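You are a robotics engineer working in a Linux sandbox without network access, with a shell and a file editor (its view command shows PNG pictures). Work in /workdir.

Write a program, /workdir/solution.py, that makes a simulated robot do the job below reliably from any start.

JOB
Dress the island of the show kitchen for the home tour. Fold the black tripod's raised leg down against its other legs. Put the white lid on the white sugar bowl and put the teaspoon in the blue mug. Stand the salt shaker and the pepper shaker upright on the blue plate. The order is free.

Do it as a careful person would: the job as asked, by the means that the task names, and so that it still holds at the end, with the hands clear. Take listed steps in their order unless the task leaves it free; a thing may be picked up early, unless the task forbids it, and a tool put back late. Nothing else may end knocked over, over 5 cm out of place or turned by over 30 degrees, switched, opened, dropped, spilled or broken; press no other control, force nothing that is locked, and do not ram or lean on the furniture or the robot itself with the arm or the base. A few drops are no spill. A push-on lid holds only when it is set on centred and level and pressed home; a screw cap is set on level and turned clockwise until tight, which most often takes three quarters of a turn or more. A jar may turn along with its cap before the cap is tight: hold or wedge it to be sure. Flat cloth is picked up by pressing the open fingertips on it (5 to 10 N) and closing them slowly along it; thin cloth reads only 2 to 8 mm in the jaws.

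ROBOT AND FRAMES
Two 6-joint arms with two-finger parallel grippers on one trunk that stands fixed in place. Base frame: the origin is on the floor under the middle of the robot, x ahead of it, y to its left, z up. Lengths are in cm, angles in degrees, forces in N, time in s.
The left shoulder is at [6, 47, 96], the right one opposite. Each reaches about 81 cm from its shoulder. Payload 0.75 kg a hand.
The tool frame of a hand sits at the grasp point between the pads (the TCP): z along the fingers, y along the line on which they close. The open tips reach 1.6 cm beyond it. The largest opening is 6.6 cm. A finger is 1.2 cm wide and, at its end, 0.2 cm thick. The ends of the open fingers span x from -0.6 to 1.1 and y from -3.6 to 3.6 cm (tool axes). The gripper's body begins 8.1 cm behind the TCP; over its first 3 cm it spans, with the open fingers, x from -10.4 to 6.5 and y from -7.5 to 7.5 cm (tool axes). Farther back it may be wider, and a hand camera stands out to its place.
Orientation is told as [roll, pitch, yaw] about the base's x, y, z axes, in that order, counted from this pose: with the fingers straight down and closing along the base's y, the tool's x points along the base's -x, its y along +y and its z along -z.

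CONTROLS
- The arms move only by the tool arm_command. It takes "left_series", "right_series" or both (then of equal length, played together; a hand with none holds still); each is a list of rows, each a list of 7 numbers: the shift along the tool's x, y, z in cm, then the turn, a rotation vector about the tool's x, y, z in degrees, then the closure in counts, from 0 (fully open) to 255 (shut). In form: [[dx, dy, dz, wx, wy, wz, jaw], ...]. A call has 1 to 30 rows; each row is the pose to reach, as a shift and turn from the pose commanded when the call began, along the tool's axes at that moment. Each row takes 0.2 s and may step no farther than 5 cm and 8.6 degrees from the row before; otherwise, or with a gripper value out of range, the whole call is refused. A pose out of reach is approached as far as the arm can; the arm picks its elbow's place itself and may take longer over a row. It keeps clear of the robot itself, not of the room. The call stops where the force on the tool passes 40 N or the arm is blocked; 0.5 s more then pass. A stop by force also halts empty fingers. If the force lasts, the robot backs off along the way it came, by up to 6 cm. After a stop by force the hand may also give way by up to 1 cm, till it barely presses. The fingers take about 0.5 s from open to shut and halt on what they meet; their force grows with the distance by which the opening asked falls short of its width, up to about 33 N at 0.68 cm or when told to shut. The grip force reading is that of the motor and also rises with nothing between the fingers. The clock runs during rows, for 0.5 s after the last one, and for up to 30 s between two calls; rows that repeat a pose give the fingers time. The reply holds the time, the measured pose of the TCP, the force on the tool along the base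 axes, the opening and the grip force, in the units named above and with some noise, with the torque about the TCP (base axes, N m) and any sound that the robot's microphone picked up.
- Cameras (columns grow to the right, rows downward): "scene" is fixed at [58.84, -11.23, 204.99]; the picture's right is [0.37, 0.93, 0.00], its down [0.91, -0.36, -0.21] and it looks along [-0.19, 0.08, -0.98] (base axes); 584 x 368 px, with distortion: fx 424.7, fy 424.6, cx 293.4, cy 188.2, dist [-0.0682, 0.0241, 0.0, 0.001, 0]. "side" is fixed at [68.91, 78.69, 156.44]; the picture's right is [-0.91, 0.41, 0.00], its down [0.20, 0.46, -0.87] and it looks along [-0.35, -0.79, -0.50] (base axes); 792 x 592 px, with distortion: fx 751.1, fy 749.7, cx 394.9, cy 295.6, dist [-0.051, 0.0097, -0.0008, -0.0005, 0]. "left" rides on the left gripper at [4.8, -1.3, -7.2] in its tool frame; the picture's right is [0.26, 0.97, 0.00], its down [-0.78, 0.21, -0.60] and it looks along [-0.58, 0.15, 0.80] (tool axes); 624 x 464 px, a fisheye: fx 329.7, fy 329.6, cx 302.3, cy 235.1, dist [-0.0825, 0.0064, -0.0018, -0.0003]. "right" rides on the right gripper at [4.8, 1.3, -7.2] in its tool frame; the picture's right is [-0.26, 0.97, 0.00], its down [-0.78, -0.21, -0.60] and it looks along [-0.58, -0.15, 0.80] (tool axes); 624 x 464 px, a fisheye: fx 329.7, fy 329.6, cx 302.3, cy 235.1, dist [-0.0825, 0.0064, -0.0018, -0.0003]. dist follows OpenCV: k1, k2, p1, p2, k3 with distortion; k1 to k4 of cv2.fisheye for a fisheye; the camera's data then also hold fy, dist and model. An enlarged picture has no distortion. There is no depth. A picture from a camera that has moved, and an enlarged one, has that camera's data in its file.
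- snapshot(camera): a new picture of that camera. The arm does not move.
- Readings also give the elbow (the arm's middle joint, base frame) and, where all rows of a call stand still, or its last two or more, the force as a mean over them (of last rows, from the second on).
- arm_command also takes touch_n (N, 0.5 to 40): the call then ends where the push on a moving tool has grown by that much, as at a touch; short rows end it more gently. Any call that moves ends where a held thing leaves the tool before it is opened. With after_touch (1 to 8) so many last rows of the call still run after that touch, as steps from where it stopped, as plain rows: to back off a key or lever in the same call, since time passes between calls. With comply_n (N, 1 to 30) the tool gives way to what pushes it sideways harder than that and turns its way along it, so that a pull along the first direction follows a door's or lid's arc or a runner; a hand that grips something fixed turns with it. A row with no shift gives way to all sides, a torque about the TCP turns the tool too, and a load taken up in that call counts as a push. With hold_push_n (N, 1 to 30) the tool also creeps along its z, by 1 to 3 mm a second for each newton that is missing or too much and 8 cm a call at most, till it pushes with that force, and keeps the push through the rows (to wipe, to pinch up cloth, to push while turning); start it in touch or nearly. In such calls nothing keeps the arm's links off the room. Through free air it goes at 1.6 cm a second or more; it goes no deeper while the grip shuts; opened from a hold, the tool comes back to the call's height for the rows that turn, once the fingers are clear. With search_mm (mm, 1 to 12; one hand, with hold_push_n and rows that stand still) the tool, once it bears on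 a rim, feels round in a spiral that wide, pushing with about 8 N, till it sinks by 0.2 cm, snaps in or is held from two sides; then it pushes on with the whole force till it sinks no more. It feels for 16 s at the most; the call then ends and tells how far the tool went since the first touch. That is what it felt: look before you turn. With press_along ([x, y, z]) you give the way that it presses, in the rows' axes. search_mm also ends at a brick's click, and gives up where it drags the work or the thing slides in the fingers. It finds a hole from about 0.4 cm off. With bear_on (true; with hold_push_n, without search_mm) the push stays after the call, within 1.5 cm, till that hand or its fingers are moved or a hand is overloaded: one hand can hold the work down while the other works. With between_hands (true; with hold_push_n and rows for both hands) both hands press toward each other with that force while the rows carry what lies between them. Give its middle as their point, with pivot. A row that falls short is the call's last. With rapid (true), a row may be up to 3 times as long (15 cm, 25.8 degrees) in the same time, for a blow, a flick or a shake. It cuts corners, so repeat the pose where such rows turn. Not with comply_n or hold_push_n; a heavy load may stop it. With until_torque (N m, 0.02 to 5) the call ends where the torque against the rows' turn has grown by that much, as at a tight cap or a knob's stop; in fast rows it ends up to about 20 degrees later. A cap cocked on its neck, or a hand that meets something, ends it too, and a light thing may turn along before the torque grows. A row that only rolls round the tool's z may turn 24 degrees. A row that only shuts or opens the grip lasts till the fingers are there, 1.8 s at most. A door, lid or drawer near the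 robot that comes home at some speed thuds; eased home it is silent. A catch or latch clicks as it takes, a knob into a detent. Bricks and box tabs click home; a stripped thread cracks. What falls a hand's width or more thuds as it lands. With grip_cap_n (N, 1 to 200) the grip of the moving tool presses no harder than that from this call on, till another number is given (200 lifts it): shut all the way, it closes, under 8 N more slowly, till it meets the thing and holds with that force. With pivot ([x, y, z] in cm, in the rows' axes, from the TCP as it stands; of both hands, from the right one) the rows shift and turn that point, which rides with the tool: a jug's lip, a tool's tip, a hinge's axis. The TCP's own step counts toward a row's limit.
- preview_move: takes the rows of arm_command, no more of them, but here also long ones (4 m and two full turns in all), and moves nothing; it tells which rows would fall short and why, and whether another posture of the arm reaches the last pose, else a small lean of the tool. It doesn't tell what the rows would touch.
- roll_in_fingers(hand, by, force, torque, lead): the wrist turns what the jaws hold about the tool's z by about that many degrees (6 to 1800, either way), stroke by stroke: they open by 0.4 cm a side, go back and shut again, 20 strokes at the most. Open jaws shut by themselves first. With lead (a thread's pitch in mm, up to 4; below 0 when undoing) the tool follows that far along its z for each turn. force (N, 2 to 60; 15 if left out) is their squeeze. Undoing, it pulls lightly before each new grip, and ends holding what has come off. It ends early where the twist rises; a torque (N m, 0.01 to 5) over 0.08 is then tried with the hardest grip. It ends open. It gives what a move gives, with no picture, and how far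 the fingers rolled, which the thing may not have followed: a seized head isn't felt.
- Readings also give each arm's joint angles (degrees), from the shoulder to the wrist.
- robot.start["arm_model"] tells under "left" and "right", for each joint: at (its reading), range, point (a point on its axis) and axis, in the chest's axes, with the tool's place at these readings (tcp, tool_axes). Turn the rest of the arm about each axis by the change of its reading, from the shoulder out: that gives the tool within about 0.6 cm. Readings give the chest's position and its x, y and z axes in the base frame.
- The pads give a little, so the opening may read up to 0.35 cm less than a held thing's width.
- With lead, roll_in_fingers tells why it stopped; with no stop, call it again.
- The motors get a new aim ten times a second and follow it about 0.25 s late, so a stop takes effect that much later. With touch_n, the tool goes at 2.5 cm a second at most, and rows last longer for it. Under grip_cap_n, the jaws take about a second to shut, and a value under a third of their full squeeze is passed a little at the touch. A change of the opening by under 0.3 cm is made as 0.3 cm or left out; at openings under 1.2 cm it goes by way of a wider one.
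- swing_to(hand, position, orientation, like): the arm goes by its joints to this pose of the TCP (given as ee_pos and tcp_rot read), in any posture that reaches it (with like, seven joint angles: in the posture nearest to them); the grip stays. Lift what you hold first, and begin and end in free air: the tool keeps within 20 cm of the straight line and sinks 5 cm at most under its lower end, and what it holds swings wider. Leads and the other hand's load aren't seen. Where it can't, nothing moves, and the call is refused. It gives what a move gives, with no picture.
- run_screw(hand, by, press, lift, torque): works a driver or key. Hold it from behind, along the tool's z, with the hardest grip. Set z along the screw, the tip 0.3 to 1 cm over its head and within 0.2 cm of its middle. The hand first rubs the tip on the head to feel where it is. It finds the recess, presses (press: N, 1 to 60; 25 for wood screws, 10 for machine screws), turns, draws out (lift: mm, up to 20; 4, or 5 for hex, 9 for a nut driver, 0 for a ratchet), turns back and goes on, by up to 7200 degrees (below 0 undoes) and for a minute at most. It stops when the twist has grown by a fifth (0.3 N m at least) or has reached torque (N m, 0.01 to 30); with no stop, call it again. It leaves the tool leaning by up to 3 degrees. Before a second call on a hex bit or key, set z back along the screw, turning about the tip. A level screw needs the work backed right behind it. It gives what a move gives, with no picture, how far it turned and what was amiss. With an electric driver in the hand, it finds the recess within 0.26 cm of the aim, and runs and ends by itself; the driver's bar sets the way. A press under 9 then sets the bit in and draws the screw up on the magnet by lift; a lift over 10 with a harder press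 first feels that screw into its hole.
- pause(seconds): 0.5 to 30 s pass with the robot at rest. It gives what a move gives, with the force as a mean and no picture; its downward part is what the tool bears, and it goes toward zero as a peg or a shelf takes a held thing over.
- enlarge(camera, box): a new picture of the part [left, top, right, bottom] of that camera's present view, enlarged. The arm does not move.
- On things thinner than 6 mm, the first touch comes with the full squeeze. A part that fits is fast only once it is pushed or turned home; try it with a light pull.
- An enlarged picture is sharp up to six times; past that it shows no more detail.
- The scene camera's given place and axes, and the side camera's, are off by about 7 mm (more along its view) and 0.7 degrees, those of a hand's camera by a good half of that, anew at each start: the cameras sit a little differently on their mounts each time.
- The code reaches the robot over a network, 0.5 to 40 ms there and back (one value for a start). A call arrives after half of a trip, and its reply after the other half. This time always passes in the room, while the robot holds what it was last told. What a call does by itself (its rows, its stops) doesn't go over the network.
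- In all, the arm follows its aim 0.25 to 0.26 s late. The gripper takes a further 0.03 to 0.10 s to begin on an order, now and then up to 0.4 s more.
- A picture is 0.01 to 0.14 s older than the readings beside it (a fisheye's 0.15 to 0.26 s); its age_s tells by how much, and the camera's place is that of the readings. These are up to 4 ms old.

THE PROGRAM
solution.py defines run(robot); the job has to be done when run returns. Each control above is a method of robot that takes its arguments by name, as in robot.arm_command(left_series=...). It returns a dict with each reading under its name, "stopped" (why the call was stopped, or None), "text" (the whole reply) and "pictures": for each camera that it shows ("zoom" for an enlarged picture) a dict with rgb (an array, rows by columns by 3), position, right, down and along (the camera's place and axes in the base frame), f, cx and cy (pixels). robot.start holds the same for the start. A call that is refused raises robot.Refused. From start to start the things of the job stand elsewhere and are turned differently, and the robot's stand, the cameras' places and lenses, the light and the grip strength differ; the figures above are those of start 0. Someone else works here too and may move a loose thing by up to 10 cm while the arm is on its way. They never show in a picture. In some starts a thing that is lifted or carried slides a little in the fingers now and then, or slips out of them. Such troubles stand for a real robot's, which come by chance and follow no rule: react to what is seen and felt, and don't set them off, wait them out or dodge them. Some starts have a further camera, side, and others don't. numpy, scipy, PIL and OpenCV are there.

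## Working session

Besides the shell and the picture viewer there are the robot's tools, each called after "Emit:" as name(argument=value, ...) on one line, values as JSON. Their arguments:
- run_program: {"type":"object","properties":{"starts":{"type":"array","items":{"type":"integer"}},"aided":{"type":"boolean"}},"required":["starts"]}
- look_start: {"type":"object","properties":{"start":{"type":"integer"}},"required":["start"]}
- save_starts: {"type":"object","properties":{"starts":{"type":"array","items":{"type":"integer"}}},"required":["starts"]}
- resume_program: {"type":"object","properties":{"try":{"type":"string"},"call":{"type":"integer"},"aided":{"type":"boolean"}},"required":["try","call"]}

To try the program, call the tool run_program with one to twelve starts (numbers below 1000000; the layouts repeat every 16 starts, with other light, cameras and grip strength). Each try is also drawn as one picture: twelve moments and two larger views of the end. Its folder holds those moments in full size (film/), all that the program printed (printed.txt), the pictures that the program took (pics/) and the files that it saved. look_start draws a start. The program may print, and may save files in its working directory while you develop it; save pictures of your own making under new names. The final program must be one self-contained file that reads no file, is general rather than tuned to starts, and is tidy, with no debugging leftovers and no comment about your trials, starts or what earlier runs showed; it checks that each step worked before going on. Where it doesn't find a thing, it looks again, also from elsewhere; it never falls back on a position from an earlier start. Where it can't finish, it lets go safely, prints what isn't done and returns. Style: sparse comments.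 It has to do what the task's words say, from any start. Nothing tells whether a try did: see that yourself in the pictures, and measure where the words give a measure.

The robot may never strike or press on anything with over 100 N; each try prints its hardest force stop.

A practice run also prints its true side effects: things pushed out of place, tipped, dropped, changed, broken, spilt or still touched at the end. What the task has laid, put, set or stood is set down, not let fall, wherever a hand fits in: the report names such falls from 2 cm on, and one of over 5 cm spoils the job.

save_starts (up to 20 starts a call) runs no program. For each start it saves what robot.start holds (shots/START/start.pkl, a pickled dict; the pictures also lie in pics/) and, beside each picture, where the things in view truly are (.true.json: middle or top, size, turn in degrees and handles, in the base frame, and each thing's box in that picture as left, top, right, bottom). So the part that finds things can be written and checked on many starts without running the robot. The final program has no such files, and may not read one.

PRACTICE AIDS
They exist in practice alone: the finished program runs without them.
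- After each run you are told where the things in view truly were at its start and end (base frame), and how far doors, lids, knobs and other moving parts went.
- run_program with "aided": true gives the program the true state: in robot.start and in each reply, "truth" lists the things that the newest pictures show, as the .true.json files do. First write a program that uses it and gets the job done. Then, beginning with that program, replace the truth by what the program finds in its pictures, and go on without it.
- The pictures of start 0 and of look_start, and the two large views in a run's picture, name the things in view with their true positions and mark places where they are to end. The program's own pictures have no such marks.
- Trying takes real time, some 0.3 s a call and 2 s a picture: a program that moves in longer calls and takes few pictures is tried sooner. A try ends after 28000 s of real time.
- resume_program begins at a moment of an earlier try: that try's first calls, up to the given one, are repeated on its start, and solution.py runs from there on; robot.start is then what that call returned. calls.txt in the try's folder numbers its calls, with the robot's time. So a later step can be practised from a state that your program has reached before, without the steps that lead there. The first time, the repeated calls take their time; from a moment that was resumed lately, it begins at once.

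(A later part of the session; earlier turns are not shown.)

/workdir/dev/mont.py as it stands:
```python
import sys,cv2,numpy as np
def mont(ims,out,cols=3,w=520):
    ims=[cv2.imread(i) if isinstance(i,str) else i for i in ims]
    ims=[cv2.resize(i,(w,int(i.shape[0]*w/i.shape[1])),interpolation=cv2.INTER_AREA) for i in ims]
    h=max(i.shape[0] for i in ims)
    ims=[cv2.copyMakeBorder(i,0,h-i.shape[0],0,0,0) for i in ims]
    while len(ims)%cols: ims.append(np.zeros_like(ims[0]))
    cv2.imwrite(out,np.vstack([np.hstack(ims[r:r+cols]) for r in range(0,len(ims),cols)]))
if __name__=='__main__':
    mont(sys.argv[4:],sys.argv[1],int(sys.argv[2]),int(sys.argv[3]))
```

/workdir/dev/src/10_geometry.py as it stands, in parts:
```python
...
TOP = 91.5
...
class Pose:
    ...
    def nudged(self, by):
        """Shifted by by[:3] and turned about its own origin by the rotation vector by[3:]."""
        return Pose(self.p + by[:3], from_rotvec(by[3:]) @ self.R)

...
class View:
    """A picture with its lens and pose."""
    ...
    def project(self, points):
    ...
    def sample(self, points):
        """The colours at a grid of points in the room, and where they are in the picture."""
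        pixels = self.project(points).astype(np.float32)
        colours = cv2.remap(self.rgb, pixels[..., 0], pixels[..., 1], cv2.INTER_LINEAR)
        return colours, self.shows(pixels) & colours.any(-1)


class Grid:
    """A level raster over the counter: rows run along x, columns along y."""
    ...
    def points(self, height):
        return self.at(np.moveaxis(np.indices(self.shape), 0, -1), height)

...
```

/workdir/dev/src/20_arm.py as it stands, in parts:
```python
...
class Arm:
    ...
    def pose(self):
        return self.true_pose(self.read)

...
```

Emit:
run_program(starts=[1,2,3,4,5,6,7,8], aided=true)

```text
start 1: the program ran to its end; ended at 153 s after 59 calls; force stops 0; side effects: none; picture: runs/009_start1/film.png
truly, at the start (base frame, cm): third tripod leg middle [33.1, -2.3, 102.1], turned to 45.0 degrees (shut 0.0, open 52.0); sugar bowl lid middle [35.0, -10.2, 93.3], turned -102.0 degrees; sugar bowl middle [65.8, -13.4, 94.7], turned -162.0 degrees; teaspoon middle [38.6, -25.4, 92.2], turned -60.0 degrees; pepper shaker middle [31.2, 17.7, 95.9], turned 135.0 degrees; side plate top [62.7, 28.7, 92.1], turned 133.0 degrees; salt shaker middle [42.2, 34.9, 95.9], turned 15.0 degrees; mug middle [42.0, -40.2, 96.2], turned -92.0 degrees; dial middle [57.5, -50.0, 96.3], turned to 0.0 degrees (shut 0.0, open 355.0); kitchen timer middle [57.5, -50.0, 93.2], turned -90.0 degrees; price card middle [57.5, -66.0, 96.2], turned -93.0 degrees; slice of bread middle [63.3, -33.5, 92.8]; toaster cancel button middle [67.5, -50.0, 95.3], slid to -0.0 (shut 0.0, open 0.2); side plate middle [63.4, -33.5, 92.5], turned -90.0 degrees; toaster browning dial middle [67.2, -56.0, 95.3], turned to 100.0 degrees (shut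 0.0, open 250.0); side plate middle [62.7, 28.7, 92.5], turned 133.0 degrees
truly, at the end (base frame, cm): third tripod leg middle [33.1, -2.3, 102.1], turned to 45.0 degrees (shut 0.0, open 52.0); sugar bowl lid middle [35.0, -10.2, 93.3], turned -102.0 degrees; sugar bowl middle [65.8, -13.4, 94.7], turned -162.0 degrees; teaspoon middle [38.6, -25.4, 92.2], turned -60.0 degrees; mug blue top [42.0, -38.4, 92.2], turned -92.0 degrees; pepper shaker middle [31.2, 17.7, 95.9], turned 135.0 degrees; side plate top [62.7, 28.7, 92.1], turned 133.0 degrees; salt shaker middle [42.2, 34.9, 95.9], turned 15.0 degrees; mug middle [42.0, -40.2, 96.2], turned -92.0 degrees; price card middle [57.5, -66.0, 96.2], turned -93.0 degrees; dial middle [57.5, -50.0, 96.3], turned to 0.0 degrees (shut 0.0, open 355.0)
truly, parts that move: third tripod leg turns from 0 (shut) to 52 (open) degrees: 45 at the start, 45 to 45 on the way, 45 at the end; dial turns from 0 (shut) to 355 (open) degrees: 0 at the start, 0 to 0 on the way, 0 at the end; toaster cancel button slides from 0 (shut) to 2 (open) mm: -0 at the start, -0 to -0 on the way, -0 at the end; toaster browning dial turns from 0 (shut) to 250 (open) degrees: 100 at the start, 100 to 100 on the way, 100 at the end; tripod extension slides from 0 (shut) to 150 (open) mm: 0 at the start, 0 to 0 on the way, 0 at the end; tripod thumb screw turns from 0 (shut) to 120 (open) degrees: 0 at the start, 0 to 0 on the way, 0 at the end; first tripod leg turns from 0 (shut) to 52 (open) degrees: 7.7 at the start, 7.7 to 7.7 on the way, 7.7 at the end; phone clamp jaw slides from 0 (shut) to 28 (open) mm: -0 at the start, -0 to -0 on the way, -0 at the end

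start 2: the program ran to its end; ended at 153 s after 62 calls; force stops 0; side effects: none; picture: runs/009_start2/film.png
truly, at the start (base frame, cm): third tripod leg middle [43.1, -2.3, 102.1], turned to 45.0 degrees (shut 0.0, open 52.0); sugar bowl lid middle [56.6, -13.0, 93.3], turned -152.0 degrees; sugar bowl middle [71.5, -12.8, 94.7], turned -53.0 degrees; teaspoon middle [42.9, -12.2, 92.2], turned 44.0 degrees; pepper shaker middle [48.7, 17.5, 95.9], turned 35.0 degrees; side plate top [66.2, 27.5, 92.1], turned -161.0 degrees; salt shaker middle [48.2, 27.2, 95.9], turned 127.0 degrees; mug middle [49.0, -34.8, 96.2], turned 149.0 degrees; dial middle [67.5, -50.0, 96.3], turned to 0.0 degrees (shut 0.0, open 355.0); kitchen timer middle [67.5, -50.0, 93.2], turned -90.0 degrees
truly, at the end (base frame, cm): third tripod leg middle [43.1, -2.3, 102.1], turned to 45.0 degrees (shut 0.0, open 52.0); sugar bowl lid middle [56.6, -13.0, 93.3], turned -152.0 degrees; sugar bowl middle [71.5, -12.8, 94.7], turned -53.0 degrees; teaspoon middle [42.9, -12.2, 92.2], turned 44.0 degrees; mug blue top [50.5, -35.7, 92.2], turned 149.0 degrees; pepper shaker middle [48.7, 17.5, 95.9], turned 35.0 degrees; side plate top [66.2, 27.5, 92.1], turned -161.0 degrees; salt shaker middle [48.2, 27.2, 95.9], turned 127.0 degrees
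truly, parts that move: third tripod leg turns from 0 (shut) to 52 (open) degrees: 45 at the start, 45 to 45 on the way, 45 at the end; dial turns from 0 (shut) to 355 (open) degrees: 0 at the start, 0 to 0 on the way, 0 at the end; first tripod leg turns from 0 (shut) to 52 (open) degrees: 7.7 at the start, 7.7 to 7.7 on the way, 7.7 at the end; second tripod leg turns from 0 (shut) to 52 (open) degrees: 2.2 at the start, 2.2 to 2.2 on the way, 2.2 at the end; tripod extension slides from 0 (shut) to 150 (open) mm: 0 at the start, 0 to 0 on the way, 0 at the end; tripod thumb screw turns from 0 (shut) to 120 (open) degrees: 0 at the start, 0 to 0 on the way, 0 at the end; phone clamp jaw slides from 0 (shut) to 28 (open) mm: -0 at the start, -0 to -0 on the way, -0 at the end; tripod head turns from 0 (shut) to 85 (open) degrees: 85 at the start, 85 to 85 on the way, 85 at the end

start 3: the program ran to its end; ended at 158 s after 64 calls; force stops 0; side effects: none; picture: runs/009_start3/film.png
truly, at the start (base frame, cm): third tripod leg middle [33.1, 7.7, 102.1], turned to 45.0 degrees (shut 0.0, open 52.0); sugar bowl lid middle [44.3, -8.6, 93.3], turned 86.0 degrees; sugar bowl middle [58.4, -4.4, 94.7], turned 122.0 degrees; teaspoon middle [31.9, -11.2, 92.2], turned -89.0 degrees; mug blue top [45.8, -27.3, 92.2], turned 145.0 degrees; pepper shaker middle [45.7, 36.5, 95.9], turned 72.0 degrees; side plate top [63.0, 28.4, 92.1], turned -89.0 degrees; salt shaker middle [44.9, 45.6, 95.9], turned 50.0 degrees; first tripod leg middle [30.4, 11.5, 93.0], turned to 7.7 degrees (shut 0.0, open 52.0); second tripod leg middle [30.8, 7.2, 92.8], turned to 2.2 degrees (shut 0.0, open 52.0); mug middle [44.3, -26.3, 96.2], turned 145.0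 degrees; dial middle [57.5, -40.0, 96.3], turned to 0.0 degrees (shut 0.0, open 355.0); phone tripod middle [49.1, 11.0, 94.8], turned 97.0 degrees; price card middle [57.5, -56.0, 96.2], turned -93.0 degrees; kitchen timer middle [57.5, -40.0, 93.2], turned -90.0 degrees; tripod extension middle [54.0, 11.5, 95.1], slid to 0.0 (shut 0.0, open 15.0)
truly, at the end (base frame, cm): third tripod leg middle [33.1, 7.7, 102.1], turned to 45.0 degrees (shut 0.0, open 52.0); sugar bowl lid middle [44.3, -8.6, 93.3], turned 86.0 degrees; sugar bowl middle [58.4, -4.4, 94.7], turned 122.0 degrees; teaspoon middle [31.9, -11.2, 92.2], turned -89.0 degrees; mug blue top [45.8, -27.3, 92.2], turned 145.0 degrees; pepper shaker middle [45.7, 36.5, 95.9], turned 72.0 degrees; side plate top [63.0, 28.4, 92.1], turned -89.0 degrees; salt shaker middle [44.9, 45.6, 95.9], turned 50.0 degrees; price card middle [57.5, -56.0, 96.2], turned -93.0 degrees
truly, parts that move: third tripod leg turns from 0 (shut) to 52 (open) degrees: 45 at the start, 45 to 45 on the way, 45 at the end; first tripod leg turns from 0 (shut) to 52 (open) degrees: 7.7 at the start, 7.7 to 7.7 on the way, 7.7 at the end; second tripod leg turns from 0 (shut) to 52 (open) degrees: 2.2 at the start, 2.2 to 2.2 on the way, 2.2 at the end; dial turns from 0 (shut) to 355 (open) degrees: 0 at the start, 0 to 0 on the way, 0 at the end; tripod extension slides from 0 (shut) to 150 (open) mm: 0 at the start, 0 to 0 on the way, 0 at the end; toaster browning dial turns from 0 (shut) to 250 (open) degrees: 100 at the start, 100 to 100 on the way, 100 at the end; toaster cancel button slides from 0 (shut) to 2 (open) mm: -0 at the start, -0 to -0 on the way, -0 at the end; tripod thumb screw turns from 0 (shut) to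 120 (open) degrees: 0 at the start, 0 to 0 on the way, 0 at the end

start 4: the program ran to its end; ended at 153 s after 55 calls; force stops 0; side effects: none; picture: runs/009_start4/film.png
truly, at the start (base frame, cm): third tripod leg middle [43.1, -12.3, 102.1], turned to 45.0 degrees (shut 0.0, open 52.0); sugar bowl lid middle [54.9, -22.1, 93.3], turned 86.0 degrees; sugar bowl middle [71.6, -26.6, 94.7], turned 11.0 degrees; teaspoon middle [42.6, -32.7, 92.2], turned -79.0 degrees; mug blue top [54.7, -38.7, 92.2], turned -60.0 degrees; pepper shaker middle [46.7, 6.7, 95.9], turned 39.0 degrees; side plate top [66.1, 11.4, 92.1], turned -111.0 degrees; salt shaker middle [47.8, 26.2, 95.9], turned -112.0 degrees; second tripod leg middle [40.8, -12.8, 92.8], turned to 2.2 degrees (shut 0.0, open 52.0); first tripod leg middle [40.4, -8.5, 93.0], turned to 7.7 degrees (shut 0.0, open 52.0); mug middle [55.6, -40.2, 96.2], turned -60.0 degrees; phone tripod middle [59.1, -9.0, 94.8], turned 97.0 degrees
truly, at the end (base frame, cm): third tripod leg middle [43.1, -12.3, 102.1], turned to 45.0 degrees (shut 0.0, open 52.0); sugar bowl lid middle [54.9, -22.1, 93.3], turned 86.0 degrees; sugar bowl middle [71.6, -26.6, 94.7], turned 11.0 degrees; teaspoon middle [42.6, -32.7, 92.2], turned -79.0 degrees; mug blue top [54.7, -38.7, 92.2], turned -60.0 degrees; pepper shaker middle [46.7, 6.7, 95.9], turned 39.0 degrees; side plate top [66.1, 11.4, 92.1], turned -111.0 degrees; salt shaker middle [47.8, 26.2, 95.9], turned -112.0 degrees
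truly, parts that move: third tripod leg turns from 0 (shut) to 52 (open) degrees: 45 at the start, 45 to 45 on the way, 45 at the end; second tripod leg turns from 0 (shut) to 52 (open) degrees: 2.2 at the start, 2.2 to 2.2 on the way, 2.2 at the end; first tripod leg turns from 0 (shut) to 52 (open) degrees: 7.7 at the start, 7.7 to 7.7 on the way, 7.7 at the end; tripod extension slides from 0 (shut) to 150 (open) mm: 0 at the start, 0 to 0 on the way, 0 at the end; tripod thumb screw turns from 0 (shut) to 120 (open) degrees: 0 at the start, 0 to 0 on the way, 0 at the end; phone clamp jaw slides from 0 (shut) to 28 (open) mm: -0 at the start, -0 to -0 on the way, -0 at the end; tripod head turns from 0 (shut) to 85 (open) degrees: 85 at the start, 85 to 85 on the way, 85 at the end; dial turns from 0 (shut) to 355 (open) degrees: 0 at the start, 0 to 0 on the way, 0 at the end

start 5: the program ran to its end; ended at 153 s after 59 calls; force stops 0; side effects: none; picture: runs/009_start5/film.png
truly, at the start (base frame, cm): third tripod leg middle [33.1, -12.3, 102.1], turned to 45.0 degrees (shut 0.0, open 52.0); sugar bowl lid middle [40.0, -25.0, 93.3], turned -48.0 degrees; sugar bowl middle [64.6, -24.6, 94.7], turned 42.0 degrees; teaspoon middle [33.2, -43.2, 92.2], turned -97.0 degrees; mug blue top [44.2, -45.1, 92.2], turned -109.0 degrees; pepper shaker middle [36.0, 4.7, 95.9], turned -12.0 degrees; side plate top [62.2, 18.5, 92.1], turned 176.0 degrees; salt shaker middle [42.2, 33.5, 95.9], turned -130.0 degrees; second tripod leg middle [30.8, -12.8, 92.8], turned to 2.2 degrees (shut 0.0, open 52.0); first tripod leg middle [30.4, -8.5, 93.0], turned to 7.7 degrees (shut 0.0, open 52.0); phone tripod middle [49.1, -9.0, 94.8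], turned 97.0 degrees; tripod extension middle [54.0, -8.5, 95.1], slid to 0.0 (shut 0.0, open 15.0); mug middle [43.6, -46.8, 96.2], turned -109.0 degrees; tripod thumb screw middle [62.7, -4.6, 95.6], turned to 0.0 degrees (shut 0.0, open 120.0); phone clamp jaw middle [66.3, -7.0, 99.1], slid to -0.0 (shut 0.0, open 2.8)
truly, at the end (base frame, cm): third tripod leg middle [33.1, -12.3, 102.1], turned to 45.0 degrees (shut 0.0, open 52.0); sugar bowl lid middle [40.0, -25.0, 93.3], turned -48.0 degrees; sugar bowl middle [64.6, -24.6, 94.7], turned 42.0 degrees; teaspoon middle [33.2, -43.2, 92.2], turned -97.0 degrees; mug blue top [44.2, -45.1, 92.2], turned -109.0 degrees; pepper shaker middle [36.0, 4.7, 95.9], turned -12.0 degrees; side plate top [62.2, 18.5, 92.1], turned 176.0 degrees; salt shaker middle [42.2, 33.5, 95.9], turned -130.0 degrees; mug middle [43.6, -46.8, 96.2], turned -109.0 degrees; dial middle [57.5, -60.0, 96.3], turned to 0.0 degrees (shut 0.0, open 355.0); kitchen timer middle [57.5, -60.0, 93.2], turned -90.0 degrees; price card middle [57.5, -76.0, 96.2], turned -93.0 degrees
truly, parts that move: third tripod leg turns from 0 (shut) to 52 (open) degrees: 45 at the start, 45 to 45 on the way, 45 at the end; second tripod leg turns from 0 (shut) to 52 (open) degrees: 2.2 at the start, 2.2 to 2.2 on the way, 2.2 at the end; first tripod leg turns from 0 (shut) to 52 (open) degrees: 7.7 at the start, 7.7 to 7.7 on the way, 7.7 at the end; tripod extension slides from 0 (shut) to 150 (open) mm: 0 at the start, 0 to 0 on the way, 0 at the end; tripod thumb screw turns from 0 (shut) to 120 (open) degrees: 0 at the start, 0 to 0 on the way, 0 at the end; phone clamp jaw slides from 0 (shut) to 28 (open) mm: -0 at the start, -0 to -0 on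 the way, -0 at the end; dial turns from 0 (shut) to 355 (open) degrees: 0 at the start, 0 to 0 on the way, 0 at the end; tripod head turns from 0 (shut) to 85 (open) degrees: 85 at the start, 85 to 85 on the way, 85 at the end

start 6: the program ran to its end; ended at 152 s after 60 calls; force stops 0; side effects: none; picture: runs/009_start6/film.png
truly, at the start (base frame, cm): third tripod leg middle [33.1, -2.3, 102.1], turned to 45.0 degrees (shut 0.0, open 52.0); sugar bowl lid middle [35.1, -11.0, 93.3], turned -137.0 degrees; sugar bowl middle [64.6, -14.1, 94.7], turned -94.0 degrees; teaspoon middle [36.7, -26.8, 92.2], turned -58.0 degrees; mug blue top [47.7, -38.8, 92.2], turned -95.0 degrees; pepper shaker middle [32.4, 17.9, 95.9], turned -85.0 degrees; side plate top [54.3, 33.0, 92.1], turned -8.0 degrees; salt shaker middle [31.7, 26.2, 95.9], turned -53.0 degrees; mug middle [47.5, -40.6, 96.2], turned -95.0 degrees; first tripod leg middle [30.4, 1.5, 93.0], turned to 7.7 degrees (shut 0.0, open 52.0); second tripod leg middle [30.8, -2.8, 92.8], turned to 2.2 degrees (shut 0.0, open 52.0); dial middle [57.5, -50.0, 96.3], turned to 0.0 degrees (shut 0.0, open 355.0); phone tripod middle [49.1, 1.0, 94.8], turned 97.0 degrees; kitchen timer middle [57.5, -50.0, 93.2], turned -90.0 degrees; price card middle [57.5, -66.0, 96.2], turned -93.0 degrees; tripod extension middle [54.0, 1.5, 95.1], slid to 0.0 (shut 0.0, open 15.0)
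truly, at the end (base frame, cm): third tripod leg middle [33.1, -2.3, 102.1], turned to 45.0 degrees (shut 0.0, open 52.0); sugar bowl lid middle [35.1, -11.0, 93.3], turned -137.0 degrees; sugar bowl middle [64.6, -14.1, 94.7], turned -94.0 degrees; teaspoon middle [36.7, -26.8, 92.2], turned -58.0 degrees; mug blue top [47.7, -38.8, 92.2], turned -95.0 degrees; pepper shaker middle [32.4, 17.9, 95.9], turned -85.0 degrees; side plate top [54.3, 33.0, 92.1], turned -8.0 degrees; salt shaker middle [31.7, 26.2, 95.9], turned -53.0 degrees; price card middle [57.5, -66.0, 96.2], turned -93.0 degrees; mug middle [47.5, -40.6, 96.2], turned -95.0 degrees; dial middle [57.5, -50.0, 96.3], turned to 0.0 degrees (shut 0.0, open 355.0); kitchen timer middle [57.5, -50.0, 93.2], turned -90.0 degrees
truly, parts that move: third tripod leg turns from 0 (shut) to 52 (open) degrees: 45 at the start, 45 to 45 on the way, 45 at the end; first tripod leg turns from 0 (shut) to 52 (open) degrees: 7.7 at the start, 7.7 to 7.7 on the way, 7.7 at the end; second tripod leg turns from 0 (shut) to 52 (open) degrees: 2.2 at the start, 2.2 to 2.2 on the way, 2.2 at the end; dial turns from 0 (shut) to 355 (open) degrees: 0 at the start, 0 to 0 on the way, 0 at the end; tripod extension slides from 0 (shut) to 150 (open) mm: 0 at the start, 0 to 0 on the way, 0 at the end; toaster cancel button slides from 0 (shut) to 2 (open) mm: -0 at the start, -0 to -0 on the way, -0 at the end; toaster browning dial turns from 0 (shut) to 250 (open) degrees: 100 at the start, 100 to 100 on the way, 100 at the end; tripod thumb screw turns from 0 (shut) to 120 (open) degrees: 0 at the start, 0 to 0 on the way, 0 at the end

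start 7: the program ran to its end; ended at 152 s after 54 calls; force stops 0; side effects: none; picture: runs/009_start7/film.png
truly, at the start (base frame, cm): third tripod leg middle [38.1, 2.7, 102.1], turned to 45.0 degrees (shut 0.0, open 52.0); sugar bowl lid middle [55.7, -9.6, 93.3], turned -1.0 degrees; sugar bowl middle [70.5, -9.9, 94.7], turned 163.0 degrees; teaspoon middle [37.9, -6.1, 92.2], turned -117.0 degrees; mug blue top [51.3, -25.6, 92.2], turned -116.0 degrees; pepper shaker middle [43.9, 23.8, 95.9], turned 72.0 degrees; side plate top [62.4, 30.2, 92.1], turned 8.0 degrees; salt shaker middle [36.2, 24.9, 95.9], turned -59.0 degrees; mug middle [50.5, -27.2, 96.2], turned -116.0 degrees; dial middle [62.5, -45.0, 96.3], turned to 0.0 degrees (shut 0.0, open 355.0); kitchen timer middle [62.5, -45.0, 93.2], turned -90.0 degrees; price card middle [62.5, -61.0, 96.2], turned -93.0 degrees; side plate middle [62.4, 30.2, 92.5], turned 8.0 degrees
truly, at the end (base frame, cm): third tripod leg middle [38.1, 2.7, 102.1], turned to 45.0 degrees (shut 0.0, open 52.0); sugar bowl lid middle [55.7, -9.6, 93.3], turned -1.0 degrees; sugar bowl middle [70.5, -9.9, 94.7], turned 163.0 degrees; teaspoon middle [37.9, -6.1, 92.2], turned -117.0 degrees; mug blue top [51.3, -25.6, 92.2], turned -116.0 degrees; pepper shaker middle [43.9, 23.8, 95.9], turned 72.0 degrees; side plate top [62.4, 30.2, 92.1], turned 8.0 degrees; salt shaker middle [36.2, 24.9, 95.9], turned -59.0 degrees; price card middle [62.5, -61.0, 96.2], turned -93.0 degrees
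truly, parts that move: third tripod leg turns from 0 (shut) to 52 (open) degrees: 45 at the start, 45 to 45 on the way, 45 at the end; dial turns from 0 (shut) to 355 (open) degrees: 0 at the start, 0 to 0 on the way, 0 at the end; first tripod leg turns from 0 (shut) to 52 (open) degrees: 7.7 at the start, 7.7 to 7.7 on the way, 7.7 at the end; tripod extension slides from 0 (shut) to 150 (open) mm: 0 at the start, 0 to 0 on the way, 0 at the end; second tripod leg turns from 0 (shut) to 52 (open) degrees: 2.2 at the start, 2.2 to 2.2 on the way, 2.2 at the end; tripod thumb screw turns from 0 (shut) to 120 (open) degrees: 0 at the start, 0 to 0 on the way, 0 at the end; phone clamp jaw slides from 0 (shut) to 28 (open) mm: -0 at the start, -0 to -0 on the way, -0 at the end; tripod head turns from 0 (shut) to 85 (open) degrees: 85 at the start, 85 to 85 on the way, 85 at the end

start 8: the program ran to its end; ended at 153 s after 59 calls; force stops 0; side effects: none; picture: runs/009_start8/film.png
truly, at the start (base frame, cm): third tripod leg middle [38.1, -7.3, 102.1], turned to 45.0 degrees (shut 0.0, open 52.0); sugar bowl lid middle [44.0, -18.0, 93.3], turned -90.0 degrees; sugar bowl middle [68.4, -19.2, 94.7], turned 34.0 degrees; teaspoon middle [38.4, -36.0, 92.2], turned -112.0 degrees; pepper shaker middle [44.4, 13.5, 95.9], turned -33.0 degrees; side plate top [62.5, 22.4, 92.1], turned -60.0 degrees; salt shaker middle [42.3, 33.7, 95.9], turned 169.0 degrees; second tripod leg middle [35.8, -7.8, 92.8], turned to 2.2 degrees (shut 0.0, open 52.0); first tripod leg middle [35.4, -3.5, 93.0], turned to 7.7 degrees (shut 0.0, open 52.0); phone tripod middle [54.1, -4.0, 94.8], turned 97.0 degrees; mug middle [50.1, -35.3, 96.2], turned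 -121.0 degrees; tripod extension middle [59.0, -3.5, 95.1], slid to 0.0 (shut 0.0, open 15.0)
truly, at the end (base frame, cm): third tripod leg middle [38.1, -7.3, 102.1], turned to 45.0 degrees (shut 0.0, open 52.0); sugar bowl lid middle [44.0, -18.0, 93.3], turned -90.0 degrees; sugar bowl middle [68.4, -19.2, 94.7], turned 34.0 degrees; teaspoon middle [38.4, -36.0, 92.2], turned -112.0 degrees; mug blue top [51.0, -33.8, 92.2], turned -121.0 degrees; pepper shaker middle [44.4, 13.5, 95.9], turned -33.0 degrees; side plate top [62.5, 22.4, 92.1], turned -60.0 degrees; salt shaker middle [42.3, 33.7, 95.9], turned 169.0 degrees
truly, parts that move: third tripod leg turns from 0 (shut) to 52 (open) degrees: 45 at the start, 45 to 45 on the way, 45 at the end; second tripod leg turns from 0 (shut) to 52 (open) degrees: 2.2 at the start, 2.2 to 2.2 on the way, 2.2 at the end; first tripod leg turns from 0 (shut) to 52 (open) degrees: 7.7 at the start, 7.7 to 7.7 on the way, 7.7 at the end; tripod extension slides from 0 (shut) to 150 (open) mm: 0 at the start, 0 to 0 on the way, 0 at the end; tripod thumb screw turns from 0 (shut) to 120 (open) degrees: 0 at the start, 0 to 0 on the way, 0 at the end; phone clamp jaw slides from 0 (shut) to 28 (open) mm: -0 at the start, -0 to -0 on the way, -0 at the end; tripod head turns from 0 (shut) to 85 (open) degrees: 85 at the start, 85 to 85 on the way, 85 at the end; dial turns from 0 (shut) to 355 (open) degrees: 0 at the start, 0 to 0 on the way, 0 at the end
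```

```bash
cd /workdir; for i in 1 2 3 4 5 6 7 8; do echo == $i; grep -v '^\[' runs/009_start$i/log.txt | awk '/^(left|right)/{n++; } /^no/{print} END{print n}' ; grep -c '\] 1 \[' runs/009_start$i/log.txt; tail -5 runs/009_start$i/log.txt | tr -s ' ' | tr '\n' ' '; echo; done; du -sh runs; df -h /workdir | tail -1
```

```text
== 1
16
15
[ 0. -0.06 1.06 -0.03 0.18 0.44] 0.35898590087890625 [ 0.34 0.05 -0.38 -0.2 -0.31 -0.22 0. 0.04 -0.12 0.38 0.1 0.05  0.37 0.17 -0.01 0. 0.01 0.01] 0.23167401197418452 [ 0.47 -0.37 0.61 -0.49 -2.99 1.59 0.03 -0.04 -0.17 -0.28 0.03 0.08  0.3 0.11 0.01 -0. -0.01 -0. ] 0.3603348664474494 
== 2
16
15
[ 0.55 0.37 0.3 -0.06 -0.32 0.17] 0.7837839126586914 [ 0.67 -0.4 0.21 0.31 0.58 -2.97 0.03 0.11 -0.15 -0.03 -0.04 0.39  0.27 -0.46 -0.02 0. -0.05 0.21] 0.3959743682501323 [ 1.91 -0.03 -0.21 -2.89 -2.6 3.89 0.04 0.09 -0.26 0.35 -0.33 0.07  -0.11 0.36 0.04 -0.01 0.04 0.03] 0.3359902217839919 
== 3
16
11
[ 0.03 0.17 -1.14 0.02 0.03 -0.59] 0.39200758934020996 [-0.74 -0.17 0.33 1.94 -0.59 1.58 0.03 -0.06 0.1 -0.16 -0.11 -0.23  0.05 0.17 0.01 -0. -0.18 0.21] 0.4147367273500553 [ 0.47 0.39 -0.49 -2.46 0.75 1.17 -0.02 0.09 -0.16 -0.27 0.08 -0.35  -0.15 0. 0. 0. 0.18 0.1 ] 0.3428634466907754 
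== 4
16
14
[-0.01 0.04 -0.66 0.23 0. 0.45] 0.6398117542266846 [-0.71 -0.34 -0.28 3.58 0.06 -2.95 0.04 0.14 -0.12 -0.07 0.49 0.04  -0.14 0.29 -0.03 0. -0.06 0.14] 0.532900393597033 [ 0.1 -0.17 0.14 0.96 -1.5 -2.28 0.02 -0.03 -0.1 0.09 -0.16 -0.39  0.07 0.46 -0.01 -0. 0.06 0.01] 0.31333983670995424 
== 5
16
16
[ 0.16 -0.12 -0.46 0.23 -0.18 -0.06] 0.729029655456543 [-0.03 -0.15 -0.18 -0.07 -0.17 -1.19 0.02 0.04 -0.12 -0.76 0.58 0.38  -0.14 -0.07 -0.02 -0. -0.07 0.03] 0.29095839505966514 [ 1.02 -0.24 -0.27 -3.4 -0.4 1.86 0.02 0.13 -0.04 -0.41 0.13 0.61  0.07 0.03 0.01 -0. 0.07 -0.07] 0.305942036760122 
== 6
16
16
[-0.19 0.47 -0.95 -0.64 -0.05 0.5 ] 0.8672752380371094 [-0.02 -0.01 0.13 -0.57 0.15 -1.5 -0.01 -0.04 0.02 -0.52 -0.06 0.53  -0.04 0.11 -0. 0.01 0.09 -0.01] 0.2658494970397865 [-0.49 -0.05 -0.01 0.8 1. 5.46 -0.01 0.03 0. 0.18 0.27 -0.08  -0.17 -0. 0.03 -0. -0.1 -0.05] 0.2970747532237917 
== 7
16
15
[ 0.05 0.26 -1.31 0.11 -0.13 -0.62] 0.8110685348510742 [-0.5 0.39 -0.45 0.25 0.28 0.7 -0.04 -0. 0.1 -0.16 0.57 0.48  -0.13 -0.16 -0.01 -0. -0.05 -0.01] 0.3532274260503937 [ 0.53 0.16 -0.53 -3.01 2.09 -1.74 0.01 0.09 -0.17 0.42 0.19 -0.81  -0.08 -0.16 -0.01 0. 0.05 -0.06] 0.3607154271606801 
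== 8
16
16
[ 0.25 1.61 0.55 -0.46 -0.19 0.24] 0.4411947727203369 [ 0.23 -0.4 -0.05 0.65 1.22 0.16 0.05 0.1 -0.09 0.43 0.47 -0.77  -0.04 0.18 -0.01 0.01 -0.03 0.12] 0.49957674432330507 [ 1.01 -0.36 0.09 -1.36 -1.29 0.83 0.05 0.05 -0.27 -0.54 0.82 0.26  -0.13 -0.73 -0.02 -0.01 0.01 -0.02] 0.39251550880992364 
579M	runs
/dev/vda        252G  2.0G   80G   3% /
```

```bash
cd /workdir; cat > dev/lib.py <<'EOF'
"""dev helper: load the sources as one module and rebuild saved data"""
import glob,pickle,json,sys,types
sys.path.insert(0,'/workdir/dev')
src=''.join(open(f).read() for f in sorted(glob.glob('/workdir/dev/src/[0-9]*.py')))
open('/tmp/allsrc.py','w').write(src)
sys.path.insert(0,'/tmp')
from allsrc import *
import allsrc
from mont import mont
np.set_printoptions(precision=2,suppress=True,linewidth=170)
def mkview(d):
    v=View.__new__(View); v.__dict__.update(d); v.pose=Pose(*d['pose']); return v
def truth(i):
    T={}
    for f in glob.glob(f'/workdir/shots/{i%16}/pics/*.true.json'):
        for t in json.load(open(f))['things']: T[t['name']]=t
    return T
def load(folder):
    D=pickle.load(open(f'/workdir/runs/{folder}/data.pkl','rb'))
    m=mkview(D['mosaic']); m.pose=m.pose.nudged(D['change']); D['m']=m
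    return D
def bgr(x): return np.ascontiguousarray(x[...,::-1])
def crop(view,point,half,scale):
    c=view.project(point); M=np.array([[scale,0,half*scale-scale*c[0]],[0,scale,half*scale-scale*c[1]]],float)
    im=cv2.warpAffine(view.rgb,M,(int(2*half*scale),)*2,flags=cv2.INTER_CUBIC)
    return bgr(im),(lambda P: view.project(P)*scale+M[:,2])
def dots(im,px,col=(0,0,255),r=1):
    for p in np.reshape(px,(-1,2)):
        if np.isfinite(p).all() and abs(p).max()<1e5: cv2.circle(im,(int(round(p[0])),int(round(p[1]))),r,col,-1)
EOF
cat > /tmp/a.py <<'EOF'
import sys; sys.path.insert(0,'/workdir/dev')
from lib import *
print(truth(1).keys()); print(truth(1)['sugar bowl lid']); print(truth(3)['mug'])
ims=[]
for i in range(1,9):
    D=load(f'009_start{i}'); m=D['m']
    ims.append(bgr(m.sample(Grid(0.2,(20,-60),(90,60)).points(TOP))[0]))
mont(ims,'/workdir/dev/m.png',3,600)
EOF
python /tmp/a.py
```

```text
dict_keys(['third tripod leg', 'sugar bowl lid', 'sugar bowl', 'teaspoon', 'pepper shaker', 'side plate', 'salt shaker', 'mug', 'dial', 'kitchen timer', 'price card', 'slice of bread', 'toaster cancel button', 'toaster browning dial'])
{'name': 'sugar bowl lid', 'centre': [35.0, -10.2, 93.3], 'size': [7.8, 7.8, 3.6], 'yaw': -102.0, 'tilt': 0, 'foot_top_z': [91.5, 95.1], 'handles': [[35.0, -10.2, 94.7]]}
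{'name': 'mug', 'centre': [44.3, -26.3, 96.2], 'size': [11.6, 7.8, 9.5], 'yaw': 145.0, 'tilt': 0, 'foot_top_z': [91.5, 101.0], 'handles': [[39.9, -23.2, 97.0]], 'box': [-33, 138, 20, 198]}
```

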